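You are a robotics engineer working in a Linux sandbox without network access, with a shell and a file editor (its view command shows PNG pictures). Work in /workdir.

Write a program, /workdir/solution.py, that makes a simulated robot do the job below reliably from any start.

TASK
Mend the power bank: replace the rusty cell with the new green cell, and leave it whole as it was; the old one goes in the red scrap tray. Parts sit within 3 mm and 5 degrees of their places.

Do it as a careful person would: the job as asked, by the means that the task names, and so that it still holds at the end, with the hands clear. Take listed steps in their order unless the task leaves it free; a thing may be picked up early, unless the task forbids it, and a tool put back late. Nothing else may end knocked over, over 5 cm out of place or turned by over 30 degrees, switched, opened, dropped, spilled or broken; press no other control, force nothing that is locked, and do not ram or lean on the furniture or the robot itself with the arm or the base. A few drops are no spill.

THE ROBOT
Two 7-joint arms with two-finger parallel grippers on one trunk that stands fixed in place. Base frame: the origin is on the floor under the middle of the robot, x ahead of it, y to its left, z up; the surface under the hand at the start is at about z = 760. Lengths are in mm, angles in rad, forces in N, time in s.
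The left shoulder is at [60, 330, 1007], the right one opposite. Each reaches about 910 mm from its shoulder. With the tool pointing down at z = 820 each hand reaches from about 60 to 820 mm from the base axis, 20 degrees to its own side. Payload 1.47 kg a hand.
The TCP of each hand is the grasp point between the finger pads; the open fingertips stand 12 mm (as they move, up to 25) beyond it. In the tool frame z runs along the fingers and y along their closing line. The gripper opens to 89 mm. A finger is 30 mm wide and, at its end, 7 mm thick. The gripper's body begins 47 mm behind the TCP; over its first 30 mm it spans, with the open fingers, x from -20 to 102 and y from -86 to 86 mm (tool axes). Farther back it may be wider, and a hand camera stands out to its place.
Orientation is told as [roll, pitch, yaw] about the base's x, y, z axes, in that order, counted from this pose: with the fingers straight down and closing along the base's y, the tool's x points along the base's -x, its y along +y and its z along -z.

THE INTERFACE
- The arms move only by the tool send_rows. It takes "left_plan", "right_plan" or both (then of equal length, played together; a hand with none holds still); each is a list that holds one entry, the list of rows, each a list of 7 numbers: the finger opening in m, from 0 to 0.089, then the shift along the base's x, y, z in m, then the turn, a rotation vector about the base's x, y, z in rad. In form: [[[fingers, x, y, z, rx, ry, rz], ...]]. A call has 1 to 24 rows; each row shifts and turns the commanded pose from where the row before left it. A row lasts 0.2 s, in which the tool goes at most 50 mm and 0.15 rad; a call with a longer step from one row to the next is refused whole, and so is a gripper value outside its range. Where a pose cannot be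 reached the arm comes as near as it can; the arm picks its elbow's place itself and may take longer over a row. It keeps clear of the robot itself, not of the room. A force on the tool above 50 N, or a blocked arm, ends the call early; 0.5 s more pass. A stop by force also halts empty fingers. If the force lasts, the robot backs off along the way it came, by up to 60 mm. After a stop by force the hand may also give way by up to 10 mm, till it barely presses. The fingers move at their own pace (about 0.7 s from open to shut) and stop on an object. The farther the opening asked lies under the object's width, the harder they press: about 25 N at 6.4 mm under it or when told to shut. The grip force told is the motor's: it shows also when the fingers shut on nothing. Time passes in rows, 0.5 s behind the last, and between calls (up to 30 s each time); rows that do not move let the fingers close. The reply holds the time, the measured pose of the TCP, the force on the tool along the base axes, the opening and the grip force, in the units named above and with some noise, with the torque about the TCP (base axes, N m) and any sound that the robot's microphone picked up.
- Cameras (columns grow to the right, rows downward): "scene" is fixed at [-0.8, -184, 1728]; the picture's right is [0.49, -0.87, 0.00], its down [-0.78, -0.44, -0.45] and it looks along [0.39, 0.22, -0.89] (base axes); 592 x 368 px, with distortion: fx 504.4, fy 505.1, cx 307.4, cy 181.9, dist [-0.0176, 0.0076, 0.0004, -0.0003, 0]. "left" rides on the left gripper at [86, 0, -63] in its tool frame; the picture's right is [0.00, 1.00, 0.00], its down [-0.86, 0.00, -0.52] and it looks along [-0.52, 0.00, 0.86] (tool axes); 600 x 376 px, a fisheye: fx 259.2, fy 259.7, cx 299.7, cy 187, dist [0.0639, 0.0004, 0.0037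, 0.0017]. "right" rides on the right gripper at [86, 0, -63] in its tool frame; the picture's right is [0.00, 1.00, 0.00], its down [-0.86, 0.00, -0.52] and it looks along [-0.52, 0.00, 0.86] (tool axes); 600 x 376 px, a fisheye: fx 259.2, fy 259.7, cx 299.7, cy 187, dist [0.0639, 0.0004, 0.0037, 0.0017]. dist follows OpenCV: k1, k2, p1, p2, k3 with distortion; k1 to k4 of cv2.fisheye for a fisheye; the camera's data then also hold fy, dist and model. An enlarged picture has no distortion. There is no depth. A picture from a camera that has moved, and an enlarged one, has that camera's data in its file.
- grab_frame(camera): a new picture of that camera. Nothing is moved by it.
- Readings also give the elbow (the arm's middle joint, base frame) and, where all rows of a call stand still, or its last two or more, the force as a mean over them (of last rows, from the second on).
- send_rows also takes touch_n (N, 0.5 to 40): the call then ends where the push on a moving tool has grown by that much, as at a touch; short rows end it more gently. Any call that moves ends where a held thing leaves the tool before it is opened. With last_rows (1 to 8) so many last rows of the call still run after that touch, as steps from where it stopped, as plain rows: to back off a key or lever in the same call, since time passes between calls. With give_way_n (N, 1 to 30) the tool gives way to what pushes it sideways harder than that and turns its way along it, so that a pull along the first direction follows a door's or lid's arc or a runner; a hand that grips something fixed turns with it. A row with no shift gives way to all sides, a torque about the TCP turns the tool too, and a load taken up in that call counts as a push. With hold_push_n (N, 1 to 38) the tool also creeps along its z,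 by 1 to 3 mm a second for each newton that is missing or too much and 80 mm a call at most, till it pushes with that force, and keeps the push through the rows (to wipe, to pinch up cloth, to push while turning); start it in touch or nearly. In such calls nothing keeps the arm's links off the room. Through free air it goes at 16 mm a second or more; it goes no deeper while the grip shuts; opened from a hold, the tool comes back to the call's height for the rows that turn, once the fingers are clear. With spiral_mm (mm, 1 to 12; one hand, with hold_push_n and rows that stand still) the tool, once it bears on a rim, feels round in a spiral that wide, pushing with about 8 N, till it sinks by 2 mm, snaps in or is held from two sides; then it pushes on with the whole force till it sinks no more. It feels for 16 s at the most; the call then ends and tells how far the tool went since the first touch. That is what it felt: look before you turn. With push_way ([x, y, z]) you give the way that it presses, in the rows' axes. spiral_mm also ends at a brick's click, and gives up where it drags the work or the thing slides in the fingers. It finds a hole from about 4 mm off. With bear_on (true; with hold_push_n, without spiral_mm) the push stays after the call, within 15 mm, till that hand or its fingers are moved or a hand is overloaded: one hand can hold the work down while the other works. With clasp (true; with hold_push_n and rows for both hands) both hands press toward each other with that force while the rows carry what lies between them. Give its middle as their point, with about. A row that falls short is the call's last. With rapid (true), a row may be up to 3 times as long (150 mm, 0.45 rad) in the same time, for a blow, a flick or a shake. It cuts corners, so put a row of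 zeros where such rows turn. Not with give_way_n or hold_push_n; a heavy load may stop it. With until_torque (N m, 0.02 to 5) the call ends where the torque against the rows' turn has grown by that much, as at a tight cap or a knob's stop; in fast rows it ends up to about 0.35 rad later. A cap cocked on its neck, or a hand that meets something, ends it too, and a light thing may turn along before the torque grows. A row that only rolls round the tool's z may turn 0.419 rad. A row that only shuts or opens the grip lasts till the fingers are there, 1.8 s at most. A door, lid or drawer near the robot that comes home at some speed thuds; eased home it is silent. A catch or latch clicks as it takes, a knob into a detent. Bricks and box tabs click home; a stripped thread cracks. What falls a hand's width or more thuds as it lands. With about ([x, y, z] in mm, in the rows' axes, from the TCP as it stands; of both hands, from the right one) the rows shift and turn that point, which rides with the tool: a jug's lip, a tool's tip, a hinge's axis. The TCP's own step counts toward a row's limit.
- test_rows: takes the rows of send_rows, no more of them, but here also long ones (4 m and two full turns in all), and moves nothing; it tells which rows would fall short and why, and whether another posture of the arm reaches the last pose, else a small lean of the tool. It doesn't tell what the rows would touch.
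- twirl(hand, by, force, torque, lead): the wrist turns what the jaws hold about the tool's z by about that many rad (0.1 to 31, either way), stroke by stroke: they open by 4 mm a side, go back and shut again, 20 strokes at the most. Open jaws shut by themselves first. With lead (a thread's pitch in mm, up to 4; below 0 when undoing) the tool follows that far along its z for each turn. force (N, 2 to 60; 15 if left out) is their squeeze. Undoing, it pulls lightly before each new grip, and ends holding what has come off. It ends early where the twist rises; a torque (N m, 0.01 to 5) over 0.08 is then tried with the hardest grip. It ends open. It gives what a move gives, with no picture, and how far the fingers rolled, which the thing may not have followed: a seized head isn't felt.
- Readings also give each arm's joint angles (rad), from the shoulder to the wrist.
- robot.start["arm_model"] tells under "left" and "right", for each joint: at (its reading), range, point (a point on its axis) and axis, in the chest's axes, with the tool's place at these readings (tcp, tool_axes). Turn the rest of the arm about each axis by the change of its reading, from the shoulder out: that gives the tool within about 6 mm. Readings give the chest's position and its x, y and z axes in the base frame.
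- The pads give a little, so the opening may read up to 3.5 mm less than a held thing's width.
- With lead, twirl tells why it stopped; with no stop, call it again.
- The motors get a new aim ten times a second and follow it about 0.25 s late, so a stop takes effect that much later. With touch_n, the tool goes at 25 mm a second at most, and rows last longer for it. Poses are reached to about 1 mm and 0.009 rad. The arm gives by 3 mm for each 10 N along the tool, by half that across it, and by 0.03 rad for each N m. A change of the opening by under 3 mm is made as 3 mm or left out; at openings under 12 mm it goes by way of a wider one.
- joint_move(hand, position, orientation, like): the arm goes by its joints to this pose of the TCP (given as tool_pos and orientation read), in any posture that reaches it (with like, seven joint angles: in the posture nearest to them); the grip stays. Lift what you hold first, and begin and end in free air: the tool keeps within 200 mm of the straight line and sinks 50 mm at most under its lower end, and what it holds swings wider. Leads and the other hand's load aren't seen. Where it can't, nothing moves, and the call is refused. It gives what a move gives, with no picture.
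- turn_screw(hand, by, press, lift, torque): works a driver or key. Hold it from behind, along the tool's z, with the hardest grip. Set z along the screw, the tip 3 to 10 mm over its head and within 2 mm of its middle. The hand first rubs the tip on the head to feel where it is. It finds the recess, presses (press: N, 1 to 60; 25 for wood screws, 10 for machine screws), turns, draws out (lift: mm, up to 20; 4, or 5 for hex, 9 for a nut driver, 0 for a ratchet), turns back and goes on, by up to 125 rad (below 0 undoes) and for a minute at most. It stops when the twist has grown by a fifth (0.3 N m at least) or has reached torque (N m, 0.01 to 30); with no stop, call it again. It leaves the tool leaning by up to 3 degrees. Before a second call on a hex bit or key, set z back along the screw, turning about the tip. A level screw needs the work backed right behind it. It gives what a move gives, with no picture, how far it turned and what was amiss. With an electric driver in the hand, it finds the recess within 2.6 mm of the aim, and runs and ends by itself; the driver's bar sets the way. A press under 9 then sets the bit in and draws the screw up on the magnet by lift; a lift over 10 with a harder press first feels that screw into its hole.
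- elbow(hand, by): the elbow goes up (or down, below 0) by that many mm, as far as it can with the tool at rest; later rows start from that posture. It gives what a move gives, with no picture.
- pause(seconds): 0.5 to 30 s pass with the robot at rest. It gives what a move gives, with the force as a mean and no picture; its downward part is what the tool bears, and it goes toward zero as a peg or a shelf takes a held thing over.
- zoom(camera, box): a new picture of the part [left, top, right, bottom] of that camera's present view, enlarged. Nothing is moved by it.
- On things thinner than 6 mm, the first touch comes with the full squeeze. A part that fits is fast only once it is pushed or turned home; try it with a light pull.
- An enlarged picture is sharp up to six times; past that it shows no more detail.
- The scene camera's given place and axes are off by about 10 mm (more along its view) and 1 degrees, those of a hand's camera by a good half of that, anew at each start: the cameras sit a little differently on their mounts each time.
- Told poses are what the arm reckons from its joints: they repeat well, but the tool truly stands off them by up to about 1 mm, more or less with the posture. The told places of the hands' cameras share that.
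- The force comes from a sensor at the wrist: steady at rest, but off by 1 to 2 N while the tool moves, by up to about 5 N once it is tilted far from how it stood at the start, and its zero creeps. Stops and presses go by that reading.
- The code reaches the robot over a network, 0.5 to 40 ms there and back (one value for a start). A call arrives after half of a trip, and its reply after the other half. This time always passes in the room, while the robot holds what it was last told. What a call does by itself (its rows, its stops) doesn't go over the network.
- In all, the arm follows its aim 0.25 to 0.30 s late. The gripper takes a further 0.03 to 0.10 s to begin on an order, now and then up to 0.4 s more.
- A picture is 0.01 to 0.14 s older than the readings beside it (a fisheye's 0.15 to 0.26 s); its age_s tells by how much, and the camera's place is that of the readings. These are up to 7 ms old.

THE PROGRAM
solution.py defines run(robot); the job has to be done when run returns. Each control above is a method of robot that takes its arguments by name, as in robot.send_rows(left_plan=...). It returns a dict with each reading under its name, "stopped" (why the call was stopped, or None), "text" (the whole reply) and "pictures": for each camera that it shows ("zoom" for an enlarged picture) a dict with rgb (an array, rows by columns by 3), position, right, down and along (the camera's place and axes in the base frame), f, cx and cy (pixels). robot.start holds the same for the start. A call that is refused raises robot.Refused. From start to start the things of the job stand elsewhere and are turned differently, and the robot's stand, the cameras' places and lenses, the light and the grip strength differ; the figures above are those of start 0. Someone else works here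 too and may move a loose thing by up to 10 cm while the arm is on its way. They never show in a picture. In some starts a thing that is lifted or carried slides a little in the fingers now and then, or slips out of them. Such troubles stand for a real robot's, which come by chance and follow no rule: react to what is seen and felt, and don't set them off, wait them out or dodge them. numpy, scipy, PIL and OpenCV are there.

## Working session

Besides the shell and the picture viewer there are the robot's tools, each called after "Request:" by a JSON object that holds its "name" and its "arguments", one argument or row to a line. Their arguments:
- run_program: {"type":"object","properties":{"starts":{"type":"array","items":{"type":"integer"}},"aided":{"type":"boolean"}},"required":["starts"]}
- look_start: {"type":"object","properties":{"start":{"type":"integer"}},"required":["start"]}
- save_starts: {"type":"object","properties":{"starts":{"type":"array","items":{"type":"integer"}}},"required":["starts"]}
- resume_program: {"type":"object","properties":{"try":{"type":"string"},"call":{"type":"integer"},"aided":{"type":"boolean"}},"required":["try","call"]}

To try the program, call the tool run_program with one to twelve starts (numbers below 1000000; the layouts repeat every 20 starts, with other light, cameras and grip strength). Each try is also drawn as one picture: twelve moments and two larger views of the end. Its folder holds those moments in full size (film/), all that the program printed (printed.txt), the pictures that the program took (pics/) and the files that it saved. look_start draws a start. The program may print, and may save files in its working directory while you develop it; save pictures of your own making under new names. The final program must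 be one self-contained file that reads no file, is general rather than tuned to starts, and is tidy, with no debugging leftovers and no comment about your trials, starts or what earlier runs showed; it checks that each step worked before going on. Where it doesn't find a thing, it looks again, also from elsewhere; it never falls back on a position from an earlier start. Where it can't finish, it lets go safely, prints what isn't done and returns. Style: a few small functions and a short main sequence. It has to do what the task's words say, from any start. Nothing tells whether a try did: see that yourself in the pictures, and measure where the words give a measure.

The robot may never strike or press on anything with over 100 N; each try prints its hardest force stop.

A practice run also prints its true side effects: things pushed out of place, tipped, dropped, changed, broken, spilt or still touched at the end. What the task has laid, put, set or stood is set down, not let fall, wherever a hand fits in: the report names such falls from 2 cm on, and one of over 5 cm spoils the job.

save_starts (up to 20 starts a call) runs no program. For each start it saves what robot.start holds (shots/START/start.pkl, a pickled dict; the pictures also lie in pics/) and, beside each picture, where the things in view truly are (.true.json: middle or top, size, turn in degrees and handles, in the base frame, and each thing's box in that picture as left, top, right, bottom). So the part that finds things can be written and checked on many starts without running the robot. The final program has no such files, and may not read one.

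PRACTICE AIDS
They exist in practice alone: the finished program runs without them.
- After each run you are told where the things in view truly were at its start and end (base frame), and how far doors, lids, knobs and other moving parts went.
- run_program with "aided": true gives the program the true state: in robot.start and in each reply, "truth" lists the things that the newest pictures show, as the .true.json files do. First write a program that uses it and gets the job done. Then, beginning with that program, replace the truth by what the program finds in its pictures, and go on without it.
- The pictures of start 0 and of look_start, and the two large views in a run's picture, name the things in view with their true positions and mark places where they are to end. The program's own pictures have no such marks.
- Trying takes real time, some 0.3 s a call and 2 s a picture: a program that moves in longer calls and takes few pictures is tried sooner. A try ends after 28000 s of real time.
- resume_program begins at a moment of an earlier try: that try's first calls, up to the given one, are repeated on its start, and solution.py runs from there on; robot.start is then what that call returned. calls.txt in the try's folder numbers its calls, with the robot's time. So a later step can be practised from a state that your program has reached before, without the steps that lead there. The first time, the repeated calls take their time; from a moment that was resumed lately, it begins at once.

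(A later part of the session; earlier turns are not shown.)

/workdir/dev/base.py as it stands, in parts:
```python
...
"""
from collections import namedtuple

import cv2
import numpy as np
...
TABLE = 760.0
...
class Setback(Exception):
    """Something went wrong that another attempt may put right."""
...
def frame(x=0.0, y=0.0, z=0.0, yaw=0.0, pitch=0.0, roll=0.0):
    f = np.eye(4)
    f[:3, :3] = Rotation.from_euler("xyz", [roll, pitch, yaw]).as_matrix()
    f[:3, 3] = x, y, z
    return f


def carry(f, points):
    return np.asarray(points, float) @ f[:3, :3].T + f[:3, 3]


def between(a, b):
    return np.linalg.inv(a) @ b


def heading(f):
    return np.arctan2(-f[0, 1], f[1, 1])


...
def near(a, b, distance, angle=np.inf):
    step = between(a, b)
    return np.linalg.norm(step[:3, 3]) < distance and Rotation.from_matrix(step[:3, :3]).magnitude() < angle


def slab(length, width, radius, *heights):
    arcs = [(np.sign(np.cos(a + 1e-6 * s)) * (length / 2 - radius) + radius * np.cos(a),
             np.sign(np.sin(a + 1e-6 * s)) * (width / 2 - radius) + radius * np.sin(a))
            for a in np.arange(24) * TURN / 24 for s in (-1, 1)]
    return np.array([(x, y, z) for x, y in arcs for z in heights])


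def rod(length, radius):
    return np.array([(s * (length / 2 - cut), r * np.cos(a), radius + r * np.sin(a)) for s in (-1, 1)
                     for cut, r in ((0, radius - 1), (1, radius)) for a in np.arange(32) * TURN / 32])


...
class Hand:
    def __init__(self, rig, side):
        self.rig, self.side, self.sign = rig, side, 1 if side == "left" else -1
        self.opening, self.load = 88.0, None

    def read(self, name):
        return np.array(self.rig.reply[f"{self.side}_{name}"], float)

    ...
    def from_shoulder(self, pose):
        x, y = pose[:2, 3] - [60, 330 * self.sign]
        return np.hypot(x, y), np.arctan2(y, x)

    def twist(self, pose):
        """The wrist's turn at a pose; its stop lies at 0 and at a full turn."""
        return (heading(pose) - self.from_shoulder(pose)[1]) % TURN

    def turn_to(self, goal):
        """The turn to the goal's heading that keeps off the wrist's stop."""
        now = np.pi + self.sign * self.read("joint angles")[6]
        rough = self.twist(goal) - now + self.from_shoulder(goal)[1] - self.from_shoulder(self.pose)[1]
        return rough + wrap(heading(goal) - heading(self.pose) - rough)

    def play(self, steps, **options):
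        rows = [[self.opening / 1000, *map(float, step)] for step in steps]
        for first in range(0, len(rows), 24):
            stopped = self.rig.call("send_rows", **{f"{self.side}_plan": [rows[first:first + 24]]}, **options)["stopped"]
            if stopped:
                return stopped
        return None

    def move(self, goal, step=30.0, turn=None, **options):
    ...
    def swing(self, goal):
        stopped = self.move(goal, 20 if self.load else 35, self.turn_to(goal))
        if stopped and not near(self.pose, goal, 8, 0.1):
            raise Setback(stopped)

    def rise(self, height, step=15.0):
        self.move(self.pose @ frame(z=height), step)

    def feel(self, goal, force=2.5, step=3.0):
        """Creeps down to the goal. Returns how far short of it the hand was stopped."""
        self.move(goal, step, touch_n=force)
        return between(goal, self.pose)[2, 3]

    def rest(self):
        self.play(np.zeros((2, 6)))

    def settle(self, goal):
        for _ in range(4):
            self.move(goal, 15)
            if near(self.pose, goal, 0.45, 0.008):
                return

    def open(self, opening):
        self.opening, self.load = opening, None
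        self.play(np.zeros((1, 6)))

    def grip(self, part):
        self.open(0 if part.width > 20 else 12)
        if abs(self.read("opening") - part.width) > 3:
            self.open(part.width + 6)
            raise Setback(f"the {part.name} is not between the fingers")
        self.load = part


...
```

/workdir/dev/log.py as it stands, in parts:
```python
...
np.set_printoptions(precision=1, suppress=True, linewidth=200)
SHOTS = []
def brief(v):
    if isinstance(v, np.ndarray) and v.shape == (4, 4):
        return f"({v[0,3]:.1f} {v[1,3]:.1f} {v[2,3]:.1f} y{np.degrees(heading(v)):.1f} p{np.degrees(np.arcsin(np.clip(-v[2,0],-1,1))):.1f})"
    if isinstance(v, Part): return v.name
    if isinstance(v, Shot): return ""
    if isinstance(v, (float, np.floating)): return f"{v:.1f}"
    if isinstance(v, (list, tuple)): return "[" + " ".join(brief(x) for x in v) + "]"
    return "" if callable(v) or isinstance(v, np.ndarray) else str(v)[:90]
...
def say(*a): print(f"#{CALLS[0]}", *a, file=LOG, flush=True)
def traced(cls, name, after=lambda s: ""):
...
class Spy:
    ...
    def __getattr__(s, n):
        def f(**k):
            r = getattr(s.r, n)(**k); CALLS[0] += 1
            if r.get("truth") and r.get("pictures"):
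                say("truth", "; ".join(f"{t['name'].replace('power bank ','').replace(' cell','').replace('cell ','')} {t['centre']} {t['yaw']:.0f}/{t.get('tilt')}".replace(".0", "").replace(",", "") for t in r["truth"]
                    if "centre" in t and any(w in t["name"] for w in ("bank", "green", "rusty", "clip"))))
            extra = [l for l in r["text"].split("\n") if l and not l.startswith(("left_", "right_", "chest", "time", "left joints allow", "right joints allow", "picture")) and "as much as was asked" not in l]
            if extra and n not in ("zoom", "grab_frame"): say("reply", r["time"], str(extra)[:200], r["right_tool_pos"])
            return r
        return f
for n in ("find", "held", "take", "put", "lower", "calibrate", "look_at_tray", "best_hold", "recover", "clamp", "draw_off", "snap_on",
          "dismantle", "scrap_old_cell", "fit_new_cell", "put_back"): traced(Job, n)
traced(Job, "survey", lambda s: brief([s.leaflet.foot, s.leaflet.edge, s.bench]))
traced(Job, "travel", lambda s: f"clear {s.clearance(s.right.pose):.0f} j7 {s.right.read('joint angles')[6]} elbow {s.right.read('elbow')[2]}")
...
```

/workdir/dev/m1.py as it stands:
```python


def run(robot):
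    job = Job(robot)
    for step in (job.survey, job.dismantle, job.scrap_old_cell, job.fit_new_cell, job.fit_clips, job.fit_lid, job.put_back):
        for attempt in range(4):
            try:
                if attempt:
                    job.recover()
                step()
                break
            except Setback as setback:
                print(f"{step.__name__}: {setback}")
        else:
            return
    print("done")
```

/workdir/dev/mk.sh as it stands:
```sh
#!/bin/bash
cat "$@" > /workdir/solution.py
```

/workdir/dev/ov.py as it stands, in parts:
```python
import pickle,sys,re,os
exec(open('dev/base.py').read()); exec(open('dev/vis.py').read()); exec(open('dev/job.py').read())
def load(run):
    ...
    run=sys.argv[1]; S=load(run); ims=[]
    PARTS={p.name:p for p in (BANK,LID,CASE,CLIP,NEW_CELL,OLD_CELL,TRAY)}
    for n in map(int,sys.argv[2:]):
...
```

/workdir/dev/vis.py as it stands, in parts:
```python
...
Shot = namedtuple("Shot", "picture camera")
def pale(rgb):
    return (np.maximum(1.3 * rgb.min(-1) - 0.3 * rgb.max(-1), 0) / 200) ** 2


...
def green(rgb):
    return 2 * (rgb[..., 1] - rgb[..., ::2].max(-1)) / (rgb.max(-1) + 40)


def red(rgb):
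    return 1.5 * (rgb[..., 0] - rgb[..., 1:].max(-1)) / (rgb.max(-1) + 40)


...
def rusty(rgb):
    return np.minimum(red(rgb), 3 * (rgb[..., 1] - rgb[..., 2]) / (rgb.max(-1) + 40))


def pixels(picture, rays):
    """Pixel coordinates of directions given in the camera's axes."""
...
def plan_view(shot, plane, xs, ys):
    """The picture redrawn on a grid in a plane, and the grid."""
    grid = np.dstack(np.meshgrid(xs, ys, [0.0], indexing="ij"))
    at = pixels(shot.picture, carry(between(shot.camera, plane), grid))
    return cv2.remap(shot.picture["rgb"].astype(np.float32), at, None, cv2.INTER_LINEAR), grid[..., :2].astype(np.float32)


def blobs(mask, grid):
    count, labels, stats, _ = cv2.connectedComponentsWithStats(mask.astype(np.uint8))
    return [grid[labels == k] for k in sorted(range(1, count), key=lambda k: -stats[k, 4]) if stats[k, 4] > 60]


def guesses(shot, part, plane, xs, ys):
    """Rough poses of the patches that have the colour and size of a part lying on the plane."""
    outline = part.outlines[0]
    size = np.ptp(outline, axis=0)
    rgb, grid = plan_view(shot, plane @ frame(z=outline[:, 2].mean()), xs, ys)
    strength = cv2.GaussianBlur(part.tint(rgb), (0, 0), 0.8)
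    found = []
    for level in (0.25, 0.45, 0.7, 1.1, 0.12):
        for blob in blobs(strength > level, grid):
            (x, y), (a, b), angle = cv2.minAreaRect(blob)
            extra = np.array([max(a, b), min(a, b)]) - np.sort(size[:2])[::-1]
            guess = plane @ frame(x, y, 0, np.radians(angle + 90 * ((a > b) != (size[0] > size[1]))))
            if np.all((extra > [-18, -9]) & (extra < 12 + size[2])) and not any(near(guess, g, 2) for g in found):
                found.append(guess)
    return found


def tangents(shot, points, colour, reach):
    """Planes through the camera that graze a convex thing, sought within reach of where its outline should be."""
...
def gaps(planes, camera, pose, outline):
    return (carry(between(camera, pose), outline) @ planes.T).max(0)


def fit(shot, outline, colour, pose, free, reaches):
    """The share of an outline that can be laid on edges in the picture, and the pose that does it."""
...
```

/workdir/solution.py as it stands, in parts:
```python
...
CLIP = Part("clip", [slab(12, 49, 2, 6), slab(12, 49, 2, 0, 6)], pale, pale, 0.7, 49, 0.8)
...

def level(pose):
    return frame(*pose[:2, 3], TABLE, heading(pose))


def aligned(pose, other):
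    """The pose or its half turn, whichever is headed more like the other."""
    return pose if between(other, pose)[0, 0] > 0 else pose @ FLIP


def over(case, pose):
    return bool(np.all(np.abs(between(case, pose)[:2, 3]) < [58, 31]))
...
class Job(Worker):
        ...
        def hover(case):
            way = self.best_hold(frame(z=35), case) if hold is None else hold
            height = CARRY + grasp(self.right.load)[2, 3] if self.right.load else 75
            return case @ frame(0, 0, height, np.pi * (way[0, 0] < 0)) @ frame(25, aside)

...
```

View /workdir/pics/m.png

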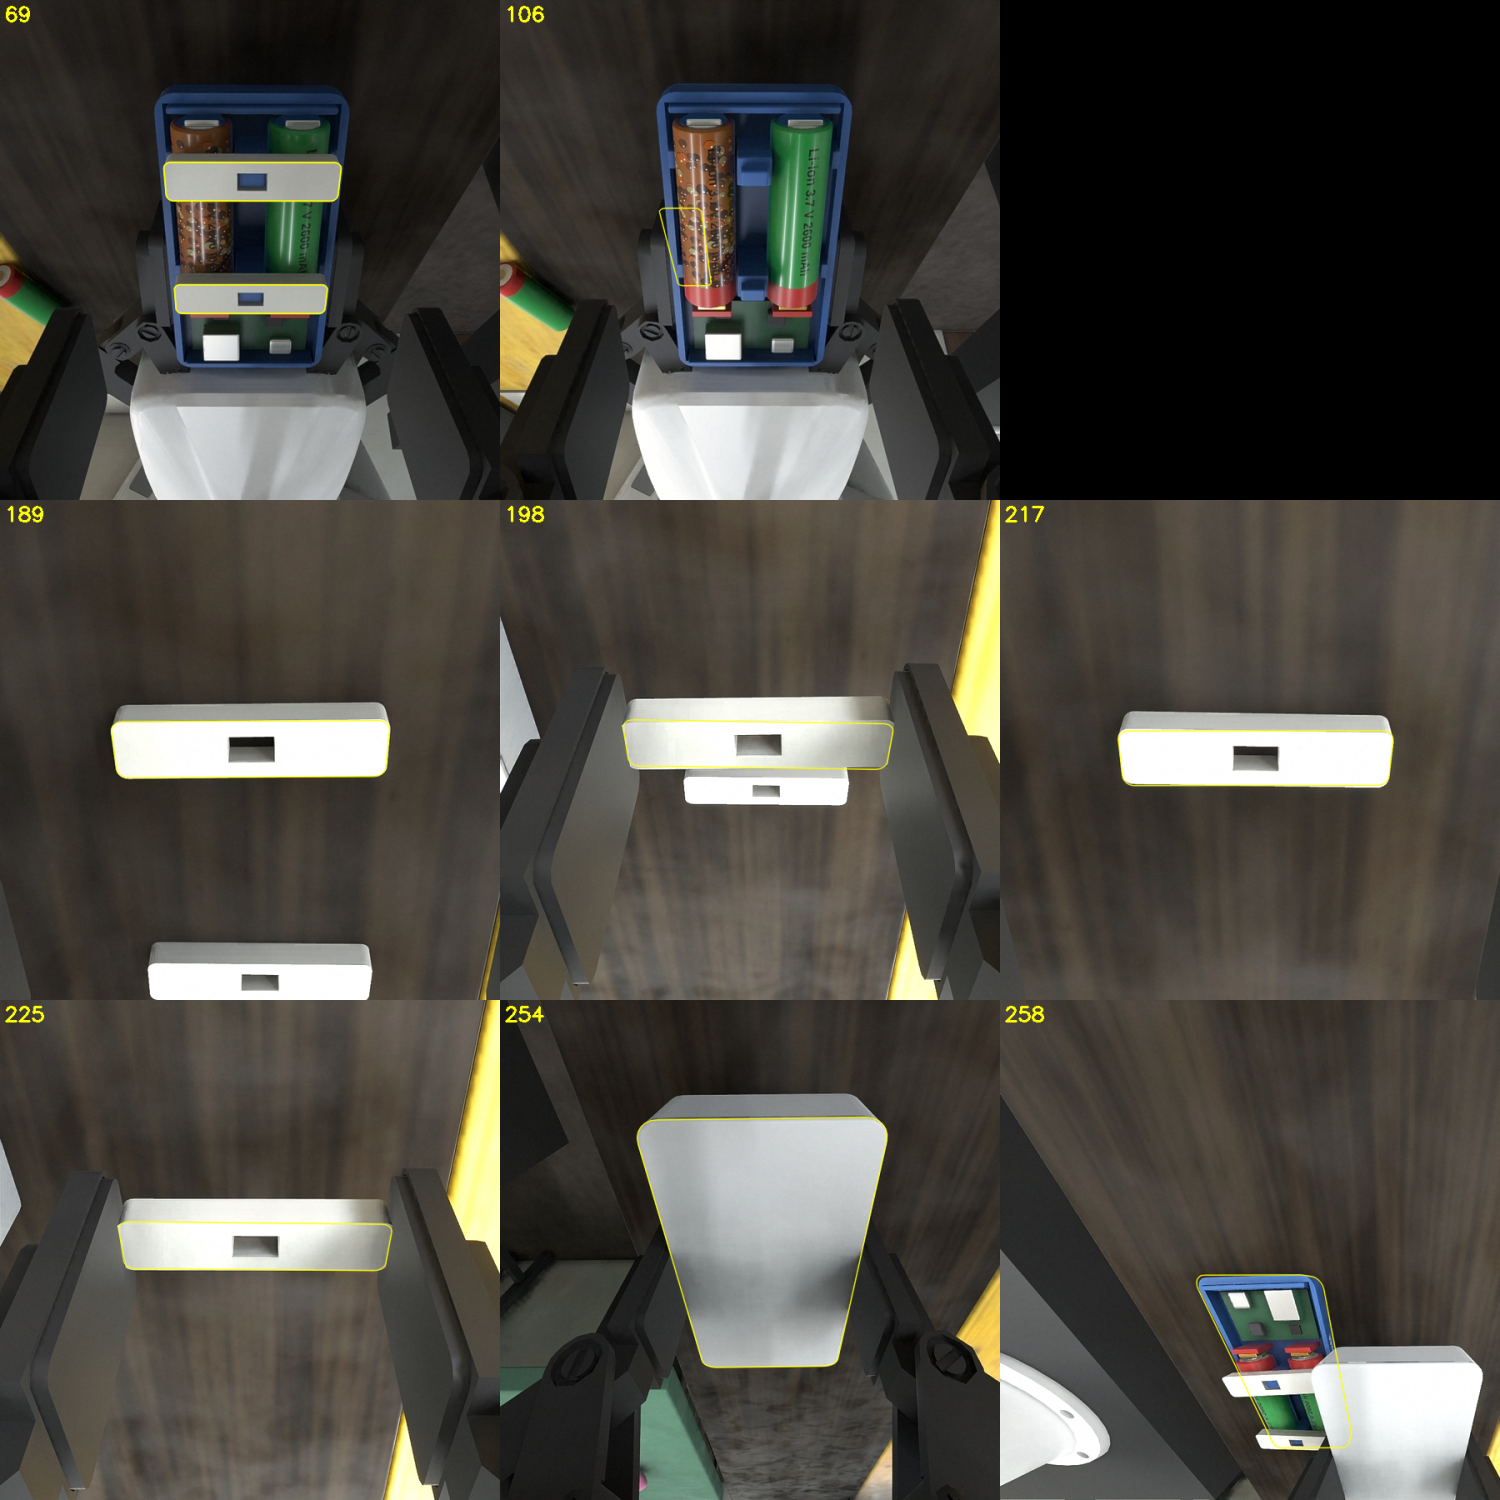

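```bash
cd /workdir && rm -rf /tmp/dev_bak2 && cp -r dev /tmp/dev_bak2 && python3 - <<'E'
s=open('dev/base.py').read()
s=s.replace("from collections import namedtuple\n","from collections import namedtuple\nfrom dataclasses import dataclass\n")
s=s.replace("        self.opening, self.load = 88.0, None\n","        self.opening, self.load, self.hold = 88.0, None, None\n")
s=s.replace('''            stopped = self.rig.call("send_rows", **{f"{self.side}_plan": [rows[first:first + 24]]}, **options)["stopped"]
''','''            plan = {f"{self.side}_plan": [rows[first:first + 24]]}
            stopped = self.rig.call("send_rows", **plan, **options)["stopped"]
''')
a=s.index("    def grip(self, part):")
s=s[:a]+'''    def grip(self, part, pose):
        self.open(0 if part.width > 20 else 12)
        if abs(self.read("opening") - part.width) > 3:
            self.open(part.width + 6)
            raise Setback(f"the {part.name} is not between the fingers")
        self.load, self.hold = part, between(pose, self.pose)

    def release(self, margin=12):
        self.open(self.load.width + margin)
        self.rise(36)


class Rig:
    """The robot with its newest readings, the sounds that it has picked up, and where each part was last known to be."""

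    def __init__(self, robot):
        self.robot, self.reply, self.heard, self.places = robot, robot.start, "", {}
        self.right, self.left = Hand(self, "right"), Hand(self, "left")

    def call(self, control, **arguments):
        self.reply = {**self.reply, **getattr(self.robot, control)(**arguments)}
        self.heard += "".join(line for line in self.reply["text"].splitlines() if line.startswith("heard"))
        for hand in (self.right, self.left):
            if hand.load:
                self.places[hand.load] = hand.pose @ np.linalg.inv(hand.hold)
                if hand.read("opening") < hand.load.width - 4.5:
                    part, hand.load = hand.load, None
                    self.places[part] = level(self.places[part])
                    raise Setback(f"the {part.name} slipped out of the fingers")
        return self.reply
'''
s=s.replace('''def slab(''','''def level(pose):
    return frame(*pose[:2, 3], TABLE, heading(pose))


def aligned(pose, other):
    """The pose or its half turn, whichever is headed more like the other."""
    return pose if between(other, pose)[0, 0] > 0 else pose @ frame(yaw=np.pi)


def slab(''')
open('dev/base.py','w').write(s)
s=open('dev/vis.py').read()
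s=s.replace("""            if np.all((extra > [-18, -9]) & (extra < 12 + size[2])) and not any(near(guess, g, 2) for g in found):
""","""            if np.all((extra > -0.3 * sides) & (extra < 12 + size[2])) and not any(near(guess, g, 2) for g in found):
""").replace("""            extra = np.array([max(a, b), min(a, b)]) - np.sort(size[:2])[::-1]
""","""            extra = np.sort([a, b]) - sides
""").replace("""    size = np.ptp(outline, axis=0)
""","""    size = np.ptp(outline, axis=0)
    sides = np.sort(size[:2])
""")
open('dev/vis.py','w').write(s)
E
cat > dev/job.py <<'E'


# The things

@dataclass(eq=False)
class Part:
    name: str
    outlines: list
    colour: object              # what sets its edge off from the surroundings
    tint: object                # what fills it
    least_score: float
    width: float = 0            # between the fingers
    tips: float = 0             # height of the fingertips over its underside
    parking: tuple = (0, 0)     # its place on the bench
    seat: object = None         # its pose in the case
    red_end: tuple = None       # where to look for red to tell its ends apart


BANK = Part("power bank", [slab(111.2, 57.2, 5.6, 31)], pale, pale, 0.7, 58, 13.5)
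CASE = Part("case", [slab(112, 58, 6, 0, 10)], blue, blue, 0.4, 58, 2, red_end=([13, 21], [-14.5, 14.5]))
LID = Part("lid", [slab(111.2, 57.2, 5.6, 21)], pale, pale, 0.7, 58, 3.5, (-160, 0), frame(z=10))
CLIPS = [Part(f"{name} clip", [slab(12, 49, 2, 6), slab(12, 49, 2, 0, 6)], pale, pale, 0.7, 49, 0.8, (x, -95),
              frame(post, 0, 21.5)) for name, x, post in (("middle", -120, 6), ("end", -180, -36))]
NEW_CELL = Part("new cell", [rod(64.5, 9.1)], green_or_red, green, 0.4, 18, 6.5, (-30, -95),
                red_end=([25, 27, 29], [-2, 2]))
OLD_CELL = Part("rusty cell", [rod(64.5, 9.1)], red, red, 0.4, 18, 7.3, (-30, -135))
TRAY = Part("scrap tray", [slab(130, 85, 9, 2, 24)], red, red, 0.4)

FLIP = frame(yaw=np.pi)
CELL_SEATS = frame(-15, 14.5, 2.6), frame(-15, -14.5, 2.6)
FLAT, RAISED, PITCHED = (0, 1, 3), (0, 1, 2, 3), (0, 1, 2, 3, 4)

TABLETOP = frame(z=TABLE), np.arange(180, 900, 1.5), np.arange(-850, 500, 1.5)
LOOKOUTS = [frame(330, -140, 1100), frame(400, -400, 1100, -0.9), frame(300, 20, 1100), frame(400, -200, 1100, 1.57)]
LEFT_REST = frame(280, 480, 1100, np.pi / 2)
VICE = frame(16, 0, -7.5, pitch=np.pi / 2)
HAND_SHAPE = [(x, side * y, z) for side in (-1, 1) for x, y, z in [
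    (-112, 18, 58), (-112, 18, 95), (-60, 18, 100), (58, 18, 82), (15, 45, -25), (-15, 45, -25), (15, 72, 45),
    (-15, 72, 45), *[(x, y, z) for x, y in ((-40, 16), (-20, 40), (20, 40), (40, 16)) for z in (100, 160, 220, 280)]]]
CARRY = 40.0


def fingertips(opening):
    return np.interp(opening, [0, 18, 30, 45, 58, 70, 89], [24.5, 25.2, 24.9, 23.3, 21.4, 18.8, 12])


def grasp(part):
    return frame(-30 * (part is CASE), 0, part.tips + fingertips(part.width))


def corners(part, pose, margin=6):
    low, high = part.outlines[0].min(0) - margin, part.outlines[0].max(0) + margin
    return carry(pose, [(x, y, z) for x in (low[0], high[0]) for y in (low[1], high[1]) for z in (low[2], high[2])])


def over(case, pose):
    return bool(np.all(np.abs(between(case, pose)[:2, 3]) < [58, 31]))


def measure(shot, part, pose, free=FLAT):
    """The part's exact pose if the picture shows it within some millimetres of the given one, else None."""
    score, pose = max((fit(shot, outline, part.colour, pose, free, reaches) for outline in part.outlines
                       for reaches in ((3, 2, 1.5), (10, 5, 2.5, 1.5))), key=lambda result: result[0])
    xs, ys, zs = part.outlines[0].T
    inside = plan_view(shot, pose @ frame(z=zs.mean()), *[np.linspace(-0.8, 0.8, 9) * v.max() for v in (xs, ys)])[0]
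    if score < part.least_score or (part is not CASE and np.median(part.tint(inside)) < 0.12):
        return None
    if part.red_end:
        return max(pose, pose @ FLIP, key=lambda way: red(plan_view(shot, way @ frame(z=19), *part.red_end)[0]).mean())
    return pose


def spot(shot, part, plane, xs, ys, free=FLAT):
    poses = [measure(shot, part, guess, free) for guess in guesses(shot, part, plane, xs, ys)]
    return [pose for pose in poses if pose is not None]


def lying_on(shot, case, part):
    """Poses of such parts that sit in the case or lie on top of it."""
    span = np.arange(-100, 100, 1.0)
    poses = [] if part.seat is None else [measure(shot, part, way @ part.seat, RAISED) for way in (case, case @ FLIP)]
    poses += spot(shot, part, case @ frame(z=10 if part is LID else 20), span, span, RAISED)
    return [pose for pose in poses if pose is not None and over(case, pose)]


def contents(shot, case, seat):
    """The cell that lies in a seat, by its colour, or None."""
    rgb = plan_view(shot, case @ seat @ frame(z=17), np.arange(-24, 17, 2), [-4, -2, 0, 2, 4])[0]
    return NEW_CELL if np.median(green(rgb)) > 0.15 else OLD_CELL if np.median(red(rgb)) > 0.12 else None


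class Leaflet:
    """The leaning leaflet and the space behind it, which the hands keep out of."""

    def __init__(self, shot, tray):
        rgb, grid = plan_view(shot, *TABLETOP)
        white = (pale(rgb) > 0.22) & (grid[..., 0] > tray[0, 3])
        sheets = blobs(white, grid)
        if not sheets:
            raise Setback("the leaflet is not in sight")
        self.foot = np.median([sheets[0][sheets[0][:, 1] == y, 0].min() for y in np.unique(sheets[0][:, 1])])
        margin = (white & (np.abs(grid[..., 0] - self.foot) < 25)).astype(np.uint8)
        self.edge = blobs(cv2.morphologyEx(margin, cv2.MORPH_CLOSE, np.ones((1, 5))), grid)[0][:, 1].min()

    def distance(self, points):
        x, y, z = np.transpose(points)
        return np.max([self.edge - y, 0.89 * (self.foot + 0.5 * (z - TABLE) - x), z - TABLE - 270], 0).min()

    def hides(self, shot, pose):
        return self.distance(np.linspace(shot.camera[:3, 3], pose[:3, 3], 80)) < -15


# Looking and handling

class Worker(Rig):
    def __init__(self, robot):
        super().__init__(robot)
        self.lens = lens = robot.start["pictures"]["right"]
        axes = self.right.pose[:3, :3].T @ np.c_[lens["right"], lens["down"], lens["along"]]
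        self.mount = frame(-86, 0, 63, *Rotation.from_matrix(axes).as_euler("xyz")[::-1])
        self.leaflet, self.fast = None, []

    def view(self, points=None):
        """A picture from the right hand, enlarged round the points if there are any."""
        self.right.rest()
        camera = self.right.pose @ self.mount
        if points is None:
            return Shot(self.call("grab_frame", camera="right")["pictures"]["right"], camera)
        at = pixels(self.lens, carry(np.linalg.inv(camera), points))
        box = np.clip([*at.min(0) - 20, *at.max(0) + 20], [0, 0, 60, 60], [539, 315, 599, 375])
        return Shot(self.call("zoom", camera="right", box=[int(v) for v in box])["pictures"]["zoom"], camera)

    def sightings(self, shot, part):
        """Where the picture shows such a part lying loose, on the table or on top of the open case."""
        poses = [pose for pose in spot(shot, part, *TABLETOP) if not (self.leaflet and self.leaflet.hides(shot, pose))]
        if CASE not in self.places or part in (BANK, CASE, TRAY):
            return poses
        case = self.places[CASE]
        filled = [case @ seat for seat in (*CELL_SEATS, *[fast.seat for fast in self.fast])]
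        return [pose for pose in poses if not over(case, pose)] + [
            pose for pose in lying_on(shot, case, part) if not any(near(pose, seat, 7) for seat in filled)]

    def find(self, part):
        """Looks for a part: from where the hand is, from higher up, then from the lookouts."""
        higher = frame(z=max(0, 980 - self.right.pose[2, 3])) @ self.right.pose
        for lookout in (self.right.pose, higher, *LOOKOUTS):
            self.travel(lookout)
            poses = self.sightings(self.view(), part)
            if poses:
                last = self.places.get(part, poses[0])
                pose = min(poses, key=lambda pose: np.linalg.norm(pose[:3, 3] - last[:3, 3]))
                self.places[part] = pose if part.red_end else aligned(pose, last)
                return self.places[part]
        raise Setback(f"the {part.name} is nowhere to be seen")

    def calibrate(self, bank):
        """Finds how the camera sits on the hand from views of the closed bank."""
        views, pose, span = [], bank, np.arange(-110, 110, 1.0)
        for x, y, z, yaw in ((-90, -60, 230, 1.57), (70, -30, 230, 1.57), (0, -10, 130, 1.57), (-10, -30, 140, 3.14),
                             (0, -20, 130, 4.71)):
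            goal = frame(bank[0, 3] + x, bank[1, 3] + y, TABLE + z, yaw)
            while self.clearance(goal) < 20:
                goal = frame(y=-10) @ goal
            self.travel(goal)
            shot = self.view(corners(BANK, pose, 20))
            seen = [measure(shot, BANK, pose, RAISED), *spot(shot, BANK, pose, span, span, RAISED)]
            pose = next((pose for pose in seen if pose is not None), None)
            if pose is None:
                raise Setback("the power bank is not where it was")
            views.append((tangents(shot, carry(pose, BANK.outlines[0]), pale, 2), shot.camera))

        def unpack(v):
            return frame(*v[:3], *v[3:6] / 100), bank @ frame(v[6], v[7], 0, v[8] / 50)

        def misfit(v):
            shift, pose = unpack(v)
            return np.concatenate([gaps(planes, camera @ shift, pose, BANK.outlines[0]) for planes, camera in views])

        values = np.zeros(9)
        for scale in (5, 1, 0.3):
            values = least_squares(misfit, values, loss="cauchy", f_scale=scale).x
        if np.percentile(np.abs(misfit(values)), 85) > 1.5:
            raise Setback("the views of the power bank do not agree")
        shift, self.places[BANK] = unpack(values)
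        self.mount = self.mount @ shift

    def clearance(self, *hands):
        return min(self.leaflet.distance(carry(hand, HAND_SHAPE)) for hand in hands) if self.leaflet else np.inf

    def travel(self, goal):
        """Rises, goes over to the goal, round the leaflet if need be, and sinks onto it."""
        start, load = self.right.pose, self.right.load
        if near(start, goal, 15, 0.1):
            stops = [goal]
        else:
            height = max(start[2, 3], goal[2, 3], TABLE + CARRY + (grasp(load)[2, 3] if load else 35))
            start, above = [frame(z=height - pose[2, 3]) @ pose for pose in (start, goal)]
            way = [frame(*start[:3, 3] * (1 - t) + above[:3, 3] * t, heading(start) + self.right.turn_to(goal) * t)
                   for t in np.linspace(0, 1, 30)]
            stops = [start, above, goal]
            if self.clearance(*way) < np.clip(self.clearance(way[0], way[-1]) - 1, 0, 20):
                corner = self.leaflet.foot - 100, self.leaflet.edge - 160, height
                stops[1:1] = frame(*corner, heading(start)), frame(*corner, heading(goal))
        for stop in stops:
            if not near(self.right.pose, stop, 2, 0.02):
                self.right.swing(stop)

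    def best_hold(self, hold, *poses):
        """The hold or its half turn, whichever suits the wrist and the leaflet better with the part at these poses."""
        def ease(candidate):
            hands = [pose @ candidate for pose in poses]
            strain = max(0, *[abs(self.right.twist(hand) - np.pi) - np.pi + 0.6 for hand in hands])
            clear = self.clearance(*hands, *[frame(z=40) @ hand for hand in hands])
            return min(clear, 25) - 100 * strain - abs(self.right.turn_to(hands[0]))
        return max(hold, hold @ FLIP, key=ease)

    def follow(self, part, hover):
        """Hovers over a part, wherever it has got to, and measures it. Returns the picture."""
        for _ in range(6):
            pose = self.places[part]
            self.travel(hover(pose))
            shot = self.view(corners(part, pose))
            seen = measure(shot, part, pose, RAISED if part is CASE or pose[2, 3] > TABLE + 5 else FLAT)
            if seen is None:
                self.find(part)
                continue
            self.places[part] = seen
            if near(hover(seen), self.right.pose, 8, 0.15):
                return shot
        raise Setback(f"the {part.name} could not be made out")

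    def seize(self, part, pose, hold, margin=16):
        self.right.open(part.width + margin)
        self.right.move(pose @ hold @ frame(z=32))
        self.right.settle(pose @ hold @ frame(z=28))
        if self.right.feel(pose @ hold, 3) > 3:
            raise Setback(f"something is in the way round the {part.name}")
        self.right.grip(part, pose)
        self.right.hold = frame(self.right.hold[0, 3], 0, self.right.hold[2, 3], heading(hold))

    def take(self, part, *bound_for):
        def hold(pose):
            return self.best_hold(grasp(part), pose, *bound_for)

        self.right.opening = part.width + 16
        self.follow(part, lambda pose: pose @ hold(pose) @ frame(z=42))
        self.seize(part, self.places[part], hold(self.places[part]))

    def check_hold(self, free, slack):
        """Looks at the load and takes over the hold that the camera sees, unless it has slid by more than the slack."""
        part = self.right.load
        shot = self.view(corners(part, self.places[part]))
        seen = measure(shot, part, self.places[part], free)
        if seen is not None:
            self.right.hold = between(seen, self.right.pose)
        if seen is None or not near(seen, self.places[part], slack, slack / 25):
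            raise Setback(f"the {part.name} has slid in the fingers")

    def lower(self, pose, floor=TABLE):
        """Lowers the load until it touches. Returns how far above the floor that was."""
        bottom = carry(pose, self.right.load.outlines[0] * [1, 0, 0])[:, 2].min()
        self.travel(frame(z=floor + 12 - bottom) @ pose @ self.right.hold)
        return self.right.feel(frame(z=floor - 12 - bottom) @ pose @ self.right.hold, 2) - 12

    def put(self, *places):
        """Sets the load down at the first of the places that is free."""
        part = self.right.load
        for place in places:
            if self.lower(place) < 4.5:
                break
        self.right.release()
        self.places[part] = level(self.places[part])


# The job

class Job(Worker):
    def __init__(self, robot):
        super().__init__(robot)
        self.home = self.bench = None

    def park(self):
        x, y = self.right.load.parking
        self.put(*[aligned(self.bench @ frame(x, y - step), self.places[self.right.load]) for step in (0, 70, 140)])

    def survey(self):
        self.left.move(frame(320, self.left.pose[1, 3] + 60, 1100))
        self.left.swing(LEFT_REST)
        self.travel(frame(330, -200, 1100, -0.3))
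        self.travel(LOOKOUTS[0])
        picture, hand = self.view().picture, self.right.pose
        tray = self.find(TRAY)
        self.leaflet = Leaflet(Shot(picture, hand @ self.mount), tray)
        self.calibrate(self.find(BANK))
        self.leaflet = Leaflet(Shot(picture, hand @ self.mount), tray)
        self.travel(LOOKOUTS[0])
        cell = self.find(NEW_CELL)
        x, y = self.leaflet.foot - 70, self.leaflet.edge - 240
        self.bench = frame(x, min(y, cell[1, 3] - 120) if cell[0, 3] < x + 150 else y, TABLE, np.pi / 2)

    def clamp(self):
        """Lifts the bank, or the open case, so that the left hand can grip it below the seam."""
        part, tilted = CASE if CASE in self.places else BANK, frame(z=42) @ self.bench @ frame(pitch=-0.45)
        self.take(part)
        if part is BANK:
            turn = frame(yaw=heading(self.right.hold))
            self.home = (self.places[BANK] if self.home is None else self.home) @ turn
            self.right.hold = turn @ self.right.hold
        self.travel(aligned(tilted, self.places[part] if part is CASE else tilted) @ self.right.hold)
        if part is BANK:
            self.check_hold(PITCHED, 10)
            self.travel(tilted @ self.right.hold)
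        case = aligned(self.right.pose @ np.linalg.inv(self.right.hold), tilted)
        self.left.opening = 76
        self.left.swing(frame(y=280, z=220) @ self.bench)
        self.left.move(case @ VICE @ frame(z=100))
        self.left.move(case @ VICE @ frame(z=70))
        if self.left.feel(case @ VICE, 4, 5) > 6:
            raise Setback("the left hand could not get round the case")
        self.left.grip(CASE, case)
        if part is CASE:
            return self.right.release()
        self.right.load, self.right.hold = LID, between(LID.seat, self.right.hold)
        self.draw_off()

    def withdraw_left(self):
        if not near(self.left.pose, LEFT_REST, 50):
            self.left.open(76)
            if self.left.pose[2, 3] < TABLE + 70:
                self.left.rise(100, 20)
            self.left.move(frame(y=280, z=220) @ self.bench)
            self.left.swing(LEFT_REST)

    def draw_off(self):
        start, part, self.heard = self.right.pose, self.right.load, ""
        self.right.rise(20, 1)
        if "pop" not in self.heard and self.right.read("force")[2] < -3:
            self.right.move(start, 3)
            self.right.release()
            raise Setback(f"the {part.name} does not come off")
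        if part is LID:
            self.right.rise(12)
        self.park()

    def dismantle(self):
        self.fast = []
        if not self.left.load:
            self.clamp()
        for _ in range(5):
            case = self.places[CASE]
            self.travel(case @ frame(-10, 0, 85))
            shot = self.view(corners(BANK, case @ frame(z=-5), 12))
            found = next(((part, pose) for part in (LID, *CLIPS[::-1]) for pose in lying_on(shot, case, part)), None)
            if found is None:
                return self.unclamp(shot, case)
            part, pose = found
            if part in CLIPS:
                part = CLIPS[int(abs(between(case, pose)[0, 3]) > 21)]
            self.seize(part, aligned(pose, case), grasp(part) @ frame(z=-2 * (part in CLIPS)), 12)
            self.draw_off()
        raise Setback("the case is not clear yet")

    def unclamp(self, shot, case):
        seen = measure(shot, CASE, case, PITCHED)
        self.seize(CASE, case if seen is None else aligned(seen, case), grasp(CASE))
        self.left.open(76)
        self.left.rise(100, 20)
        self.park()
        self.withdraw_left()

    def inspect(self):
        """Measures the open case from above. Returns its pose and the picture."""
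        shot = self.follow(CASE, lambda case: case @ self.best_hold(frame(z=35), case) @ frame(25, 0, 40))
        return self.places[CASE], shot

    def reach_in(self, goal, height, slack):
        """Sinks to the goal between the posts, feeling along the case for the gap if something is in the way."""
        for shift in (0, 1, -1, 2, -2):
            self.right.settle(goal @ frame(shift, 0, height))
            if self.right.feel(goal @ frame(shift)) < slack:
                return
            self.right.move(goal @ frame(shift, 0, height))
        raise Setback("the fingers do not go in between the posts")

    def over_tray(self, tray):
        """Where a cell is laid in the tray, leaning with the hand if the tray is far."""
        reach, bearing = self.right.from_shoulder(tray)
        lean = frame(*tray[:3, 3], bearing, -np.clip((reach - 640) / 300, 0, 0.4))
        return lean @ frame(yaw=heading(aligned(tray, frame(yaw=-np.pi / 2))) - bearing) @ frame(12)

    def look_in_tray(self):
        """Whether the rusty cell lies in the tray."""
        shot = self.follow(TRAY, lambda tray: frame(z=CARRY) @ self.over_tray(tray) @ grasp(OLD_CELL))
        floor = plan_view(shot, self.places[TRAY] @ frame(z=14), np.arange(-58, 58), np.arange(-36, 36))[0]
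        return np.sum(rusty(floor) > 0.25) > 200

    def scrap_old_cell(self):
        self.right.opening = 22
        case, shot = self.inspect()
        seats = [case @ seat for seat in CELL_SEATS if contents(shot, case, seat) is OLD_CELL]
        if seats:
            cell = aligned(seats[0], frame(yaw=-np.pi / 2))
            self.travel(cell @ grasp(OLD_CELL) @ frame(z=30))
            self.reach_in(cell @ grasp(OLD_CELL), 19, 2.3)
            self.right.grip(OLD_CELL, cell)
            self.right.rise(24, 6)
        elif self.look_in_tray():
            return
        else:
            self.find(OLD_CELL)
            self.take(OLD_CELL)
        self.right.hold = aligned(self.right.hold, frame())
        self.look_in_tray()
        self.lower(self.over_tray(self.places[TRAY]), TABLE + 4)
        self.right.release(8)
        if not self.look_in_tray():
            raise Setback("the rusty cell is not in the tray")

    def bring(self, part, case, seat):
        """Fetches a part and carries it to above its seat. Returns the hand's pose with the part in the seat."""
        self.take(part, seat)
        above = frame(z=TABLE + CARRY - seat[2, 3]) @ seat @ self.right.hold
        self.travel(frame(80) @ above)
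        seen = measure(self.view(corners(CASE, case)), CASE, case)
        if seen is None or not near(aligned(seen, case), case, 3.5, 0.06):
            raise Setback("the case has been moved")
        self.travel(above)
        self.check_hold((0,) if part in CLIPS else (0, 2, 4), 4 if part is LID else 2)
        return seat @ self.right.hold

    def fit_new_cell(self):
        for _ in range(3):
            case, shot = self.inspect()
            empty = [case @ seat for seat in CELL_SEATS if contents(shot, case, seat) is not NEW_CELL]
            if not empty:
                return
            self.reach_in(self.bring(NEW_CELL, case, empty[0]), 22, 3.5)
            self.right.open(22)
            self.right.rise(30, 8)
        raise Setback("a seat is still empty")

    def press_on_top(self, top):
        self.right.open(0)
        for force in (20, 40):
            self.right.settle(top @ frame(z=fingertips(0) + 6))
            self.right.feel(top @ frame(z=fingertips(0) - 16), force, 1)
            self.right.rise(12, 6)
            if "snap" in self.heard:
                break
        self.right.rise(24)

    def snap_on(self, part):
        """Takes a clip or the lid and presses it home, the way round that it was."""
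        case = self.inspect()[0]
        seat = aligned(case @ part.seat, self.bench)
        self.places[part] = aligned(self.places[part], self.bench)
        goal, self.heard = self.bring(part, case, seat), ""
        for x, y in ((0, 0), (1.2, 0), (-1.2, 0), (0, 1.2), (0, -1.2)):
            self.right.settle(goal @ frame(x, y, 7))
            if self.right.feel(goal @ frame(x, y, -7), 13, 1) - 7 < 1.7 or "snap" in self.heard:
                break
            self.right.move(goal @ frame(x, y, 7))
        else:
            raise Setback(f"the {part.name} does not find its seat")
        self.right.release()
        if "snap" not in self.heard:
            self.press_on_top(aligned(seat, goal) @ frame(z=part.outlines[0][:, 2].max()))
        if "snap" not in self.heard:
            raise Setback(f"the {part.name} did not snap home")
        self.fast.append(part)

    def fit_clips(self):
        for clip in CLIPS:
            if clip not in self.fast:
                self.snap_on(clip)
        case, shot = self.inspect()
        for clip in CLIPS:
            seen = measure(shot, clip, case @ clip.seat, RAISED)
            if seen is None or not near(level(seen), level(case @ clip.seat), 3, 0.075):
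                self.dismantle()
                raise Setback(f"the {clip.name} sat askew")

    def fit_lid(self):
        self.snap_on(LID)
        self.places[BANK] = aligned(level(self.places.pop(CASE)), self.bench)

    def put_back(self):
        self.take(BANK, self.home)
        self.put(self.home)
        self.follow(BANK, lambda bank: bank @ self.right.hold @ frame(z=42))
        if not near(self.places[BANK], self.home, 20, 0.2):
            raise Setback("the power bank is not back in its place")

    def recover(self):
        """Sets down what the right hand still holds, and draws back the left hand unless it has the case."""
        if not self.left.load and self.bench is not None:
            self.withdraw_left()
        if self.right.load:
            self.park()
        else:
            self.right.rise(30)
E
python3 - <<'E'
s=open('/workdir/dev/log.py').read()
a=s.index('for n in ("find"'); b=s.index('traced(Job, "survey"')
s=s[:a]+'''for n in ("find", "take", "lower", "look_in_tray", "recover", "clamp", "draw_off", "snap_on", "bring",
          "dismantle", "scrap_old_cell", "fit_new_cell", "fit_clips", "put_back"): traced(Job, n)
traced(Job, "check_hold", lambda s: brief(s.right.hold))
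traced(Job, "seize", lambda s: brief(s.right.hold))
traced(Job, "calibrate", lambda s: brief(s.places[BANK]))
traced(Job, "press_on_top", lambda s: s.heard)
'''+s[b:]
s=s.replace('''            extra = [l''','''            if r.get("truth") and JOB and JOB[0].right.load and r.get("pictures"):
                h = JOB[0].right; key = {"power bank": "lid", "new cell": "green", "case": "case"}.get(h.load.name, h.load.name.replace("middle ", "").replace("end ", ""))
                ts = [t for t in r["truth"] if key in t["name"] and "centre" in t]
                if ts:
                    t = min(ts, key=lambda t: np.linalg.norm(t["centre"] - h.pose[:3, 3]))
                    say("inhand", h.load.name, carry(np.linalg.inv(h.pose), t["centre"]), "yaw", round((t["yaw"] - np.degrees(heading(h.pose)) + 90) % 180 - 90), "tilt", t.get("tilt"), "hold", brief(h.hold))
            extra = [l''')
s=s.replace("SHOTS = []\n","SHOTS, JOB = [], []\n_init = Job.__init__\ndef init(self, robot): _init(self, robot); JOB.append(self)\nJob.__init__ = init\n",1)
open('/workdir/dev/log.py','w').write(s)
s=open('/workdir/dev/ov.py').read()
s=s.replace("(BANK,LID,CASE,CLIP,NEW_CELL","(BANK,LID,CASE,*CLIPS,NEW_CELL")
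open('/workdir/dev/ov.py','w').write(s)
E
dev/mk.sh dev/base.py dev/vis.py dev/job.py dev/m1.py dev/log.py; python3 -c "import solution"; rm -f log.txt; python3 -m pyflakes solution.py 2>&1 | head; cat > /tmp/t.py <<'E'
import sys; sys.argv=['x']
exec(open('dev/ov.py').read().split("if __name__")[0])
S=load('runs/020_start2'); p,cam,h=S[106]; shot=Shot(p,cam)
case=frame(441.5,-387.7,801.7,np.radians(89.9),np.radians(-25.5))
print([len(lying_on(shot,case,q)) for q in (LID,*CLIPS)], measure(shot,CLIPS[0],frame(456,-414.2,812.9,np.pi),RAISED))
p,cam,h=S[69]; shot=Shot(p,cam)
print([len(lying_on(shot,case,q)) for q in (LID,*CLIPS)])
E
python3 /tmp/t.py
```

```text
python3.13: No module named pyflakes
[0, 0, 0] None
[0, 3, 3]
```

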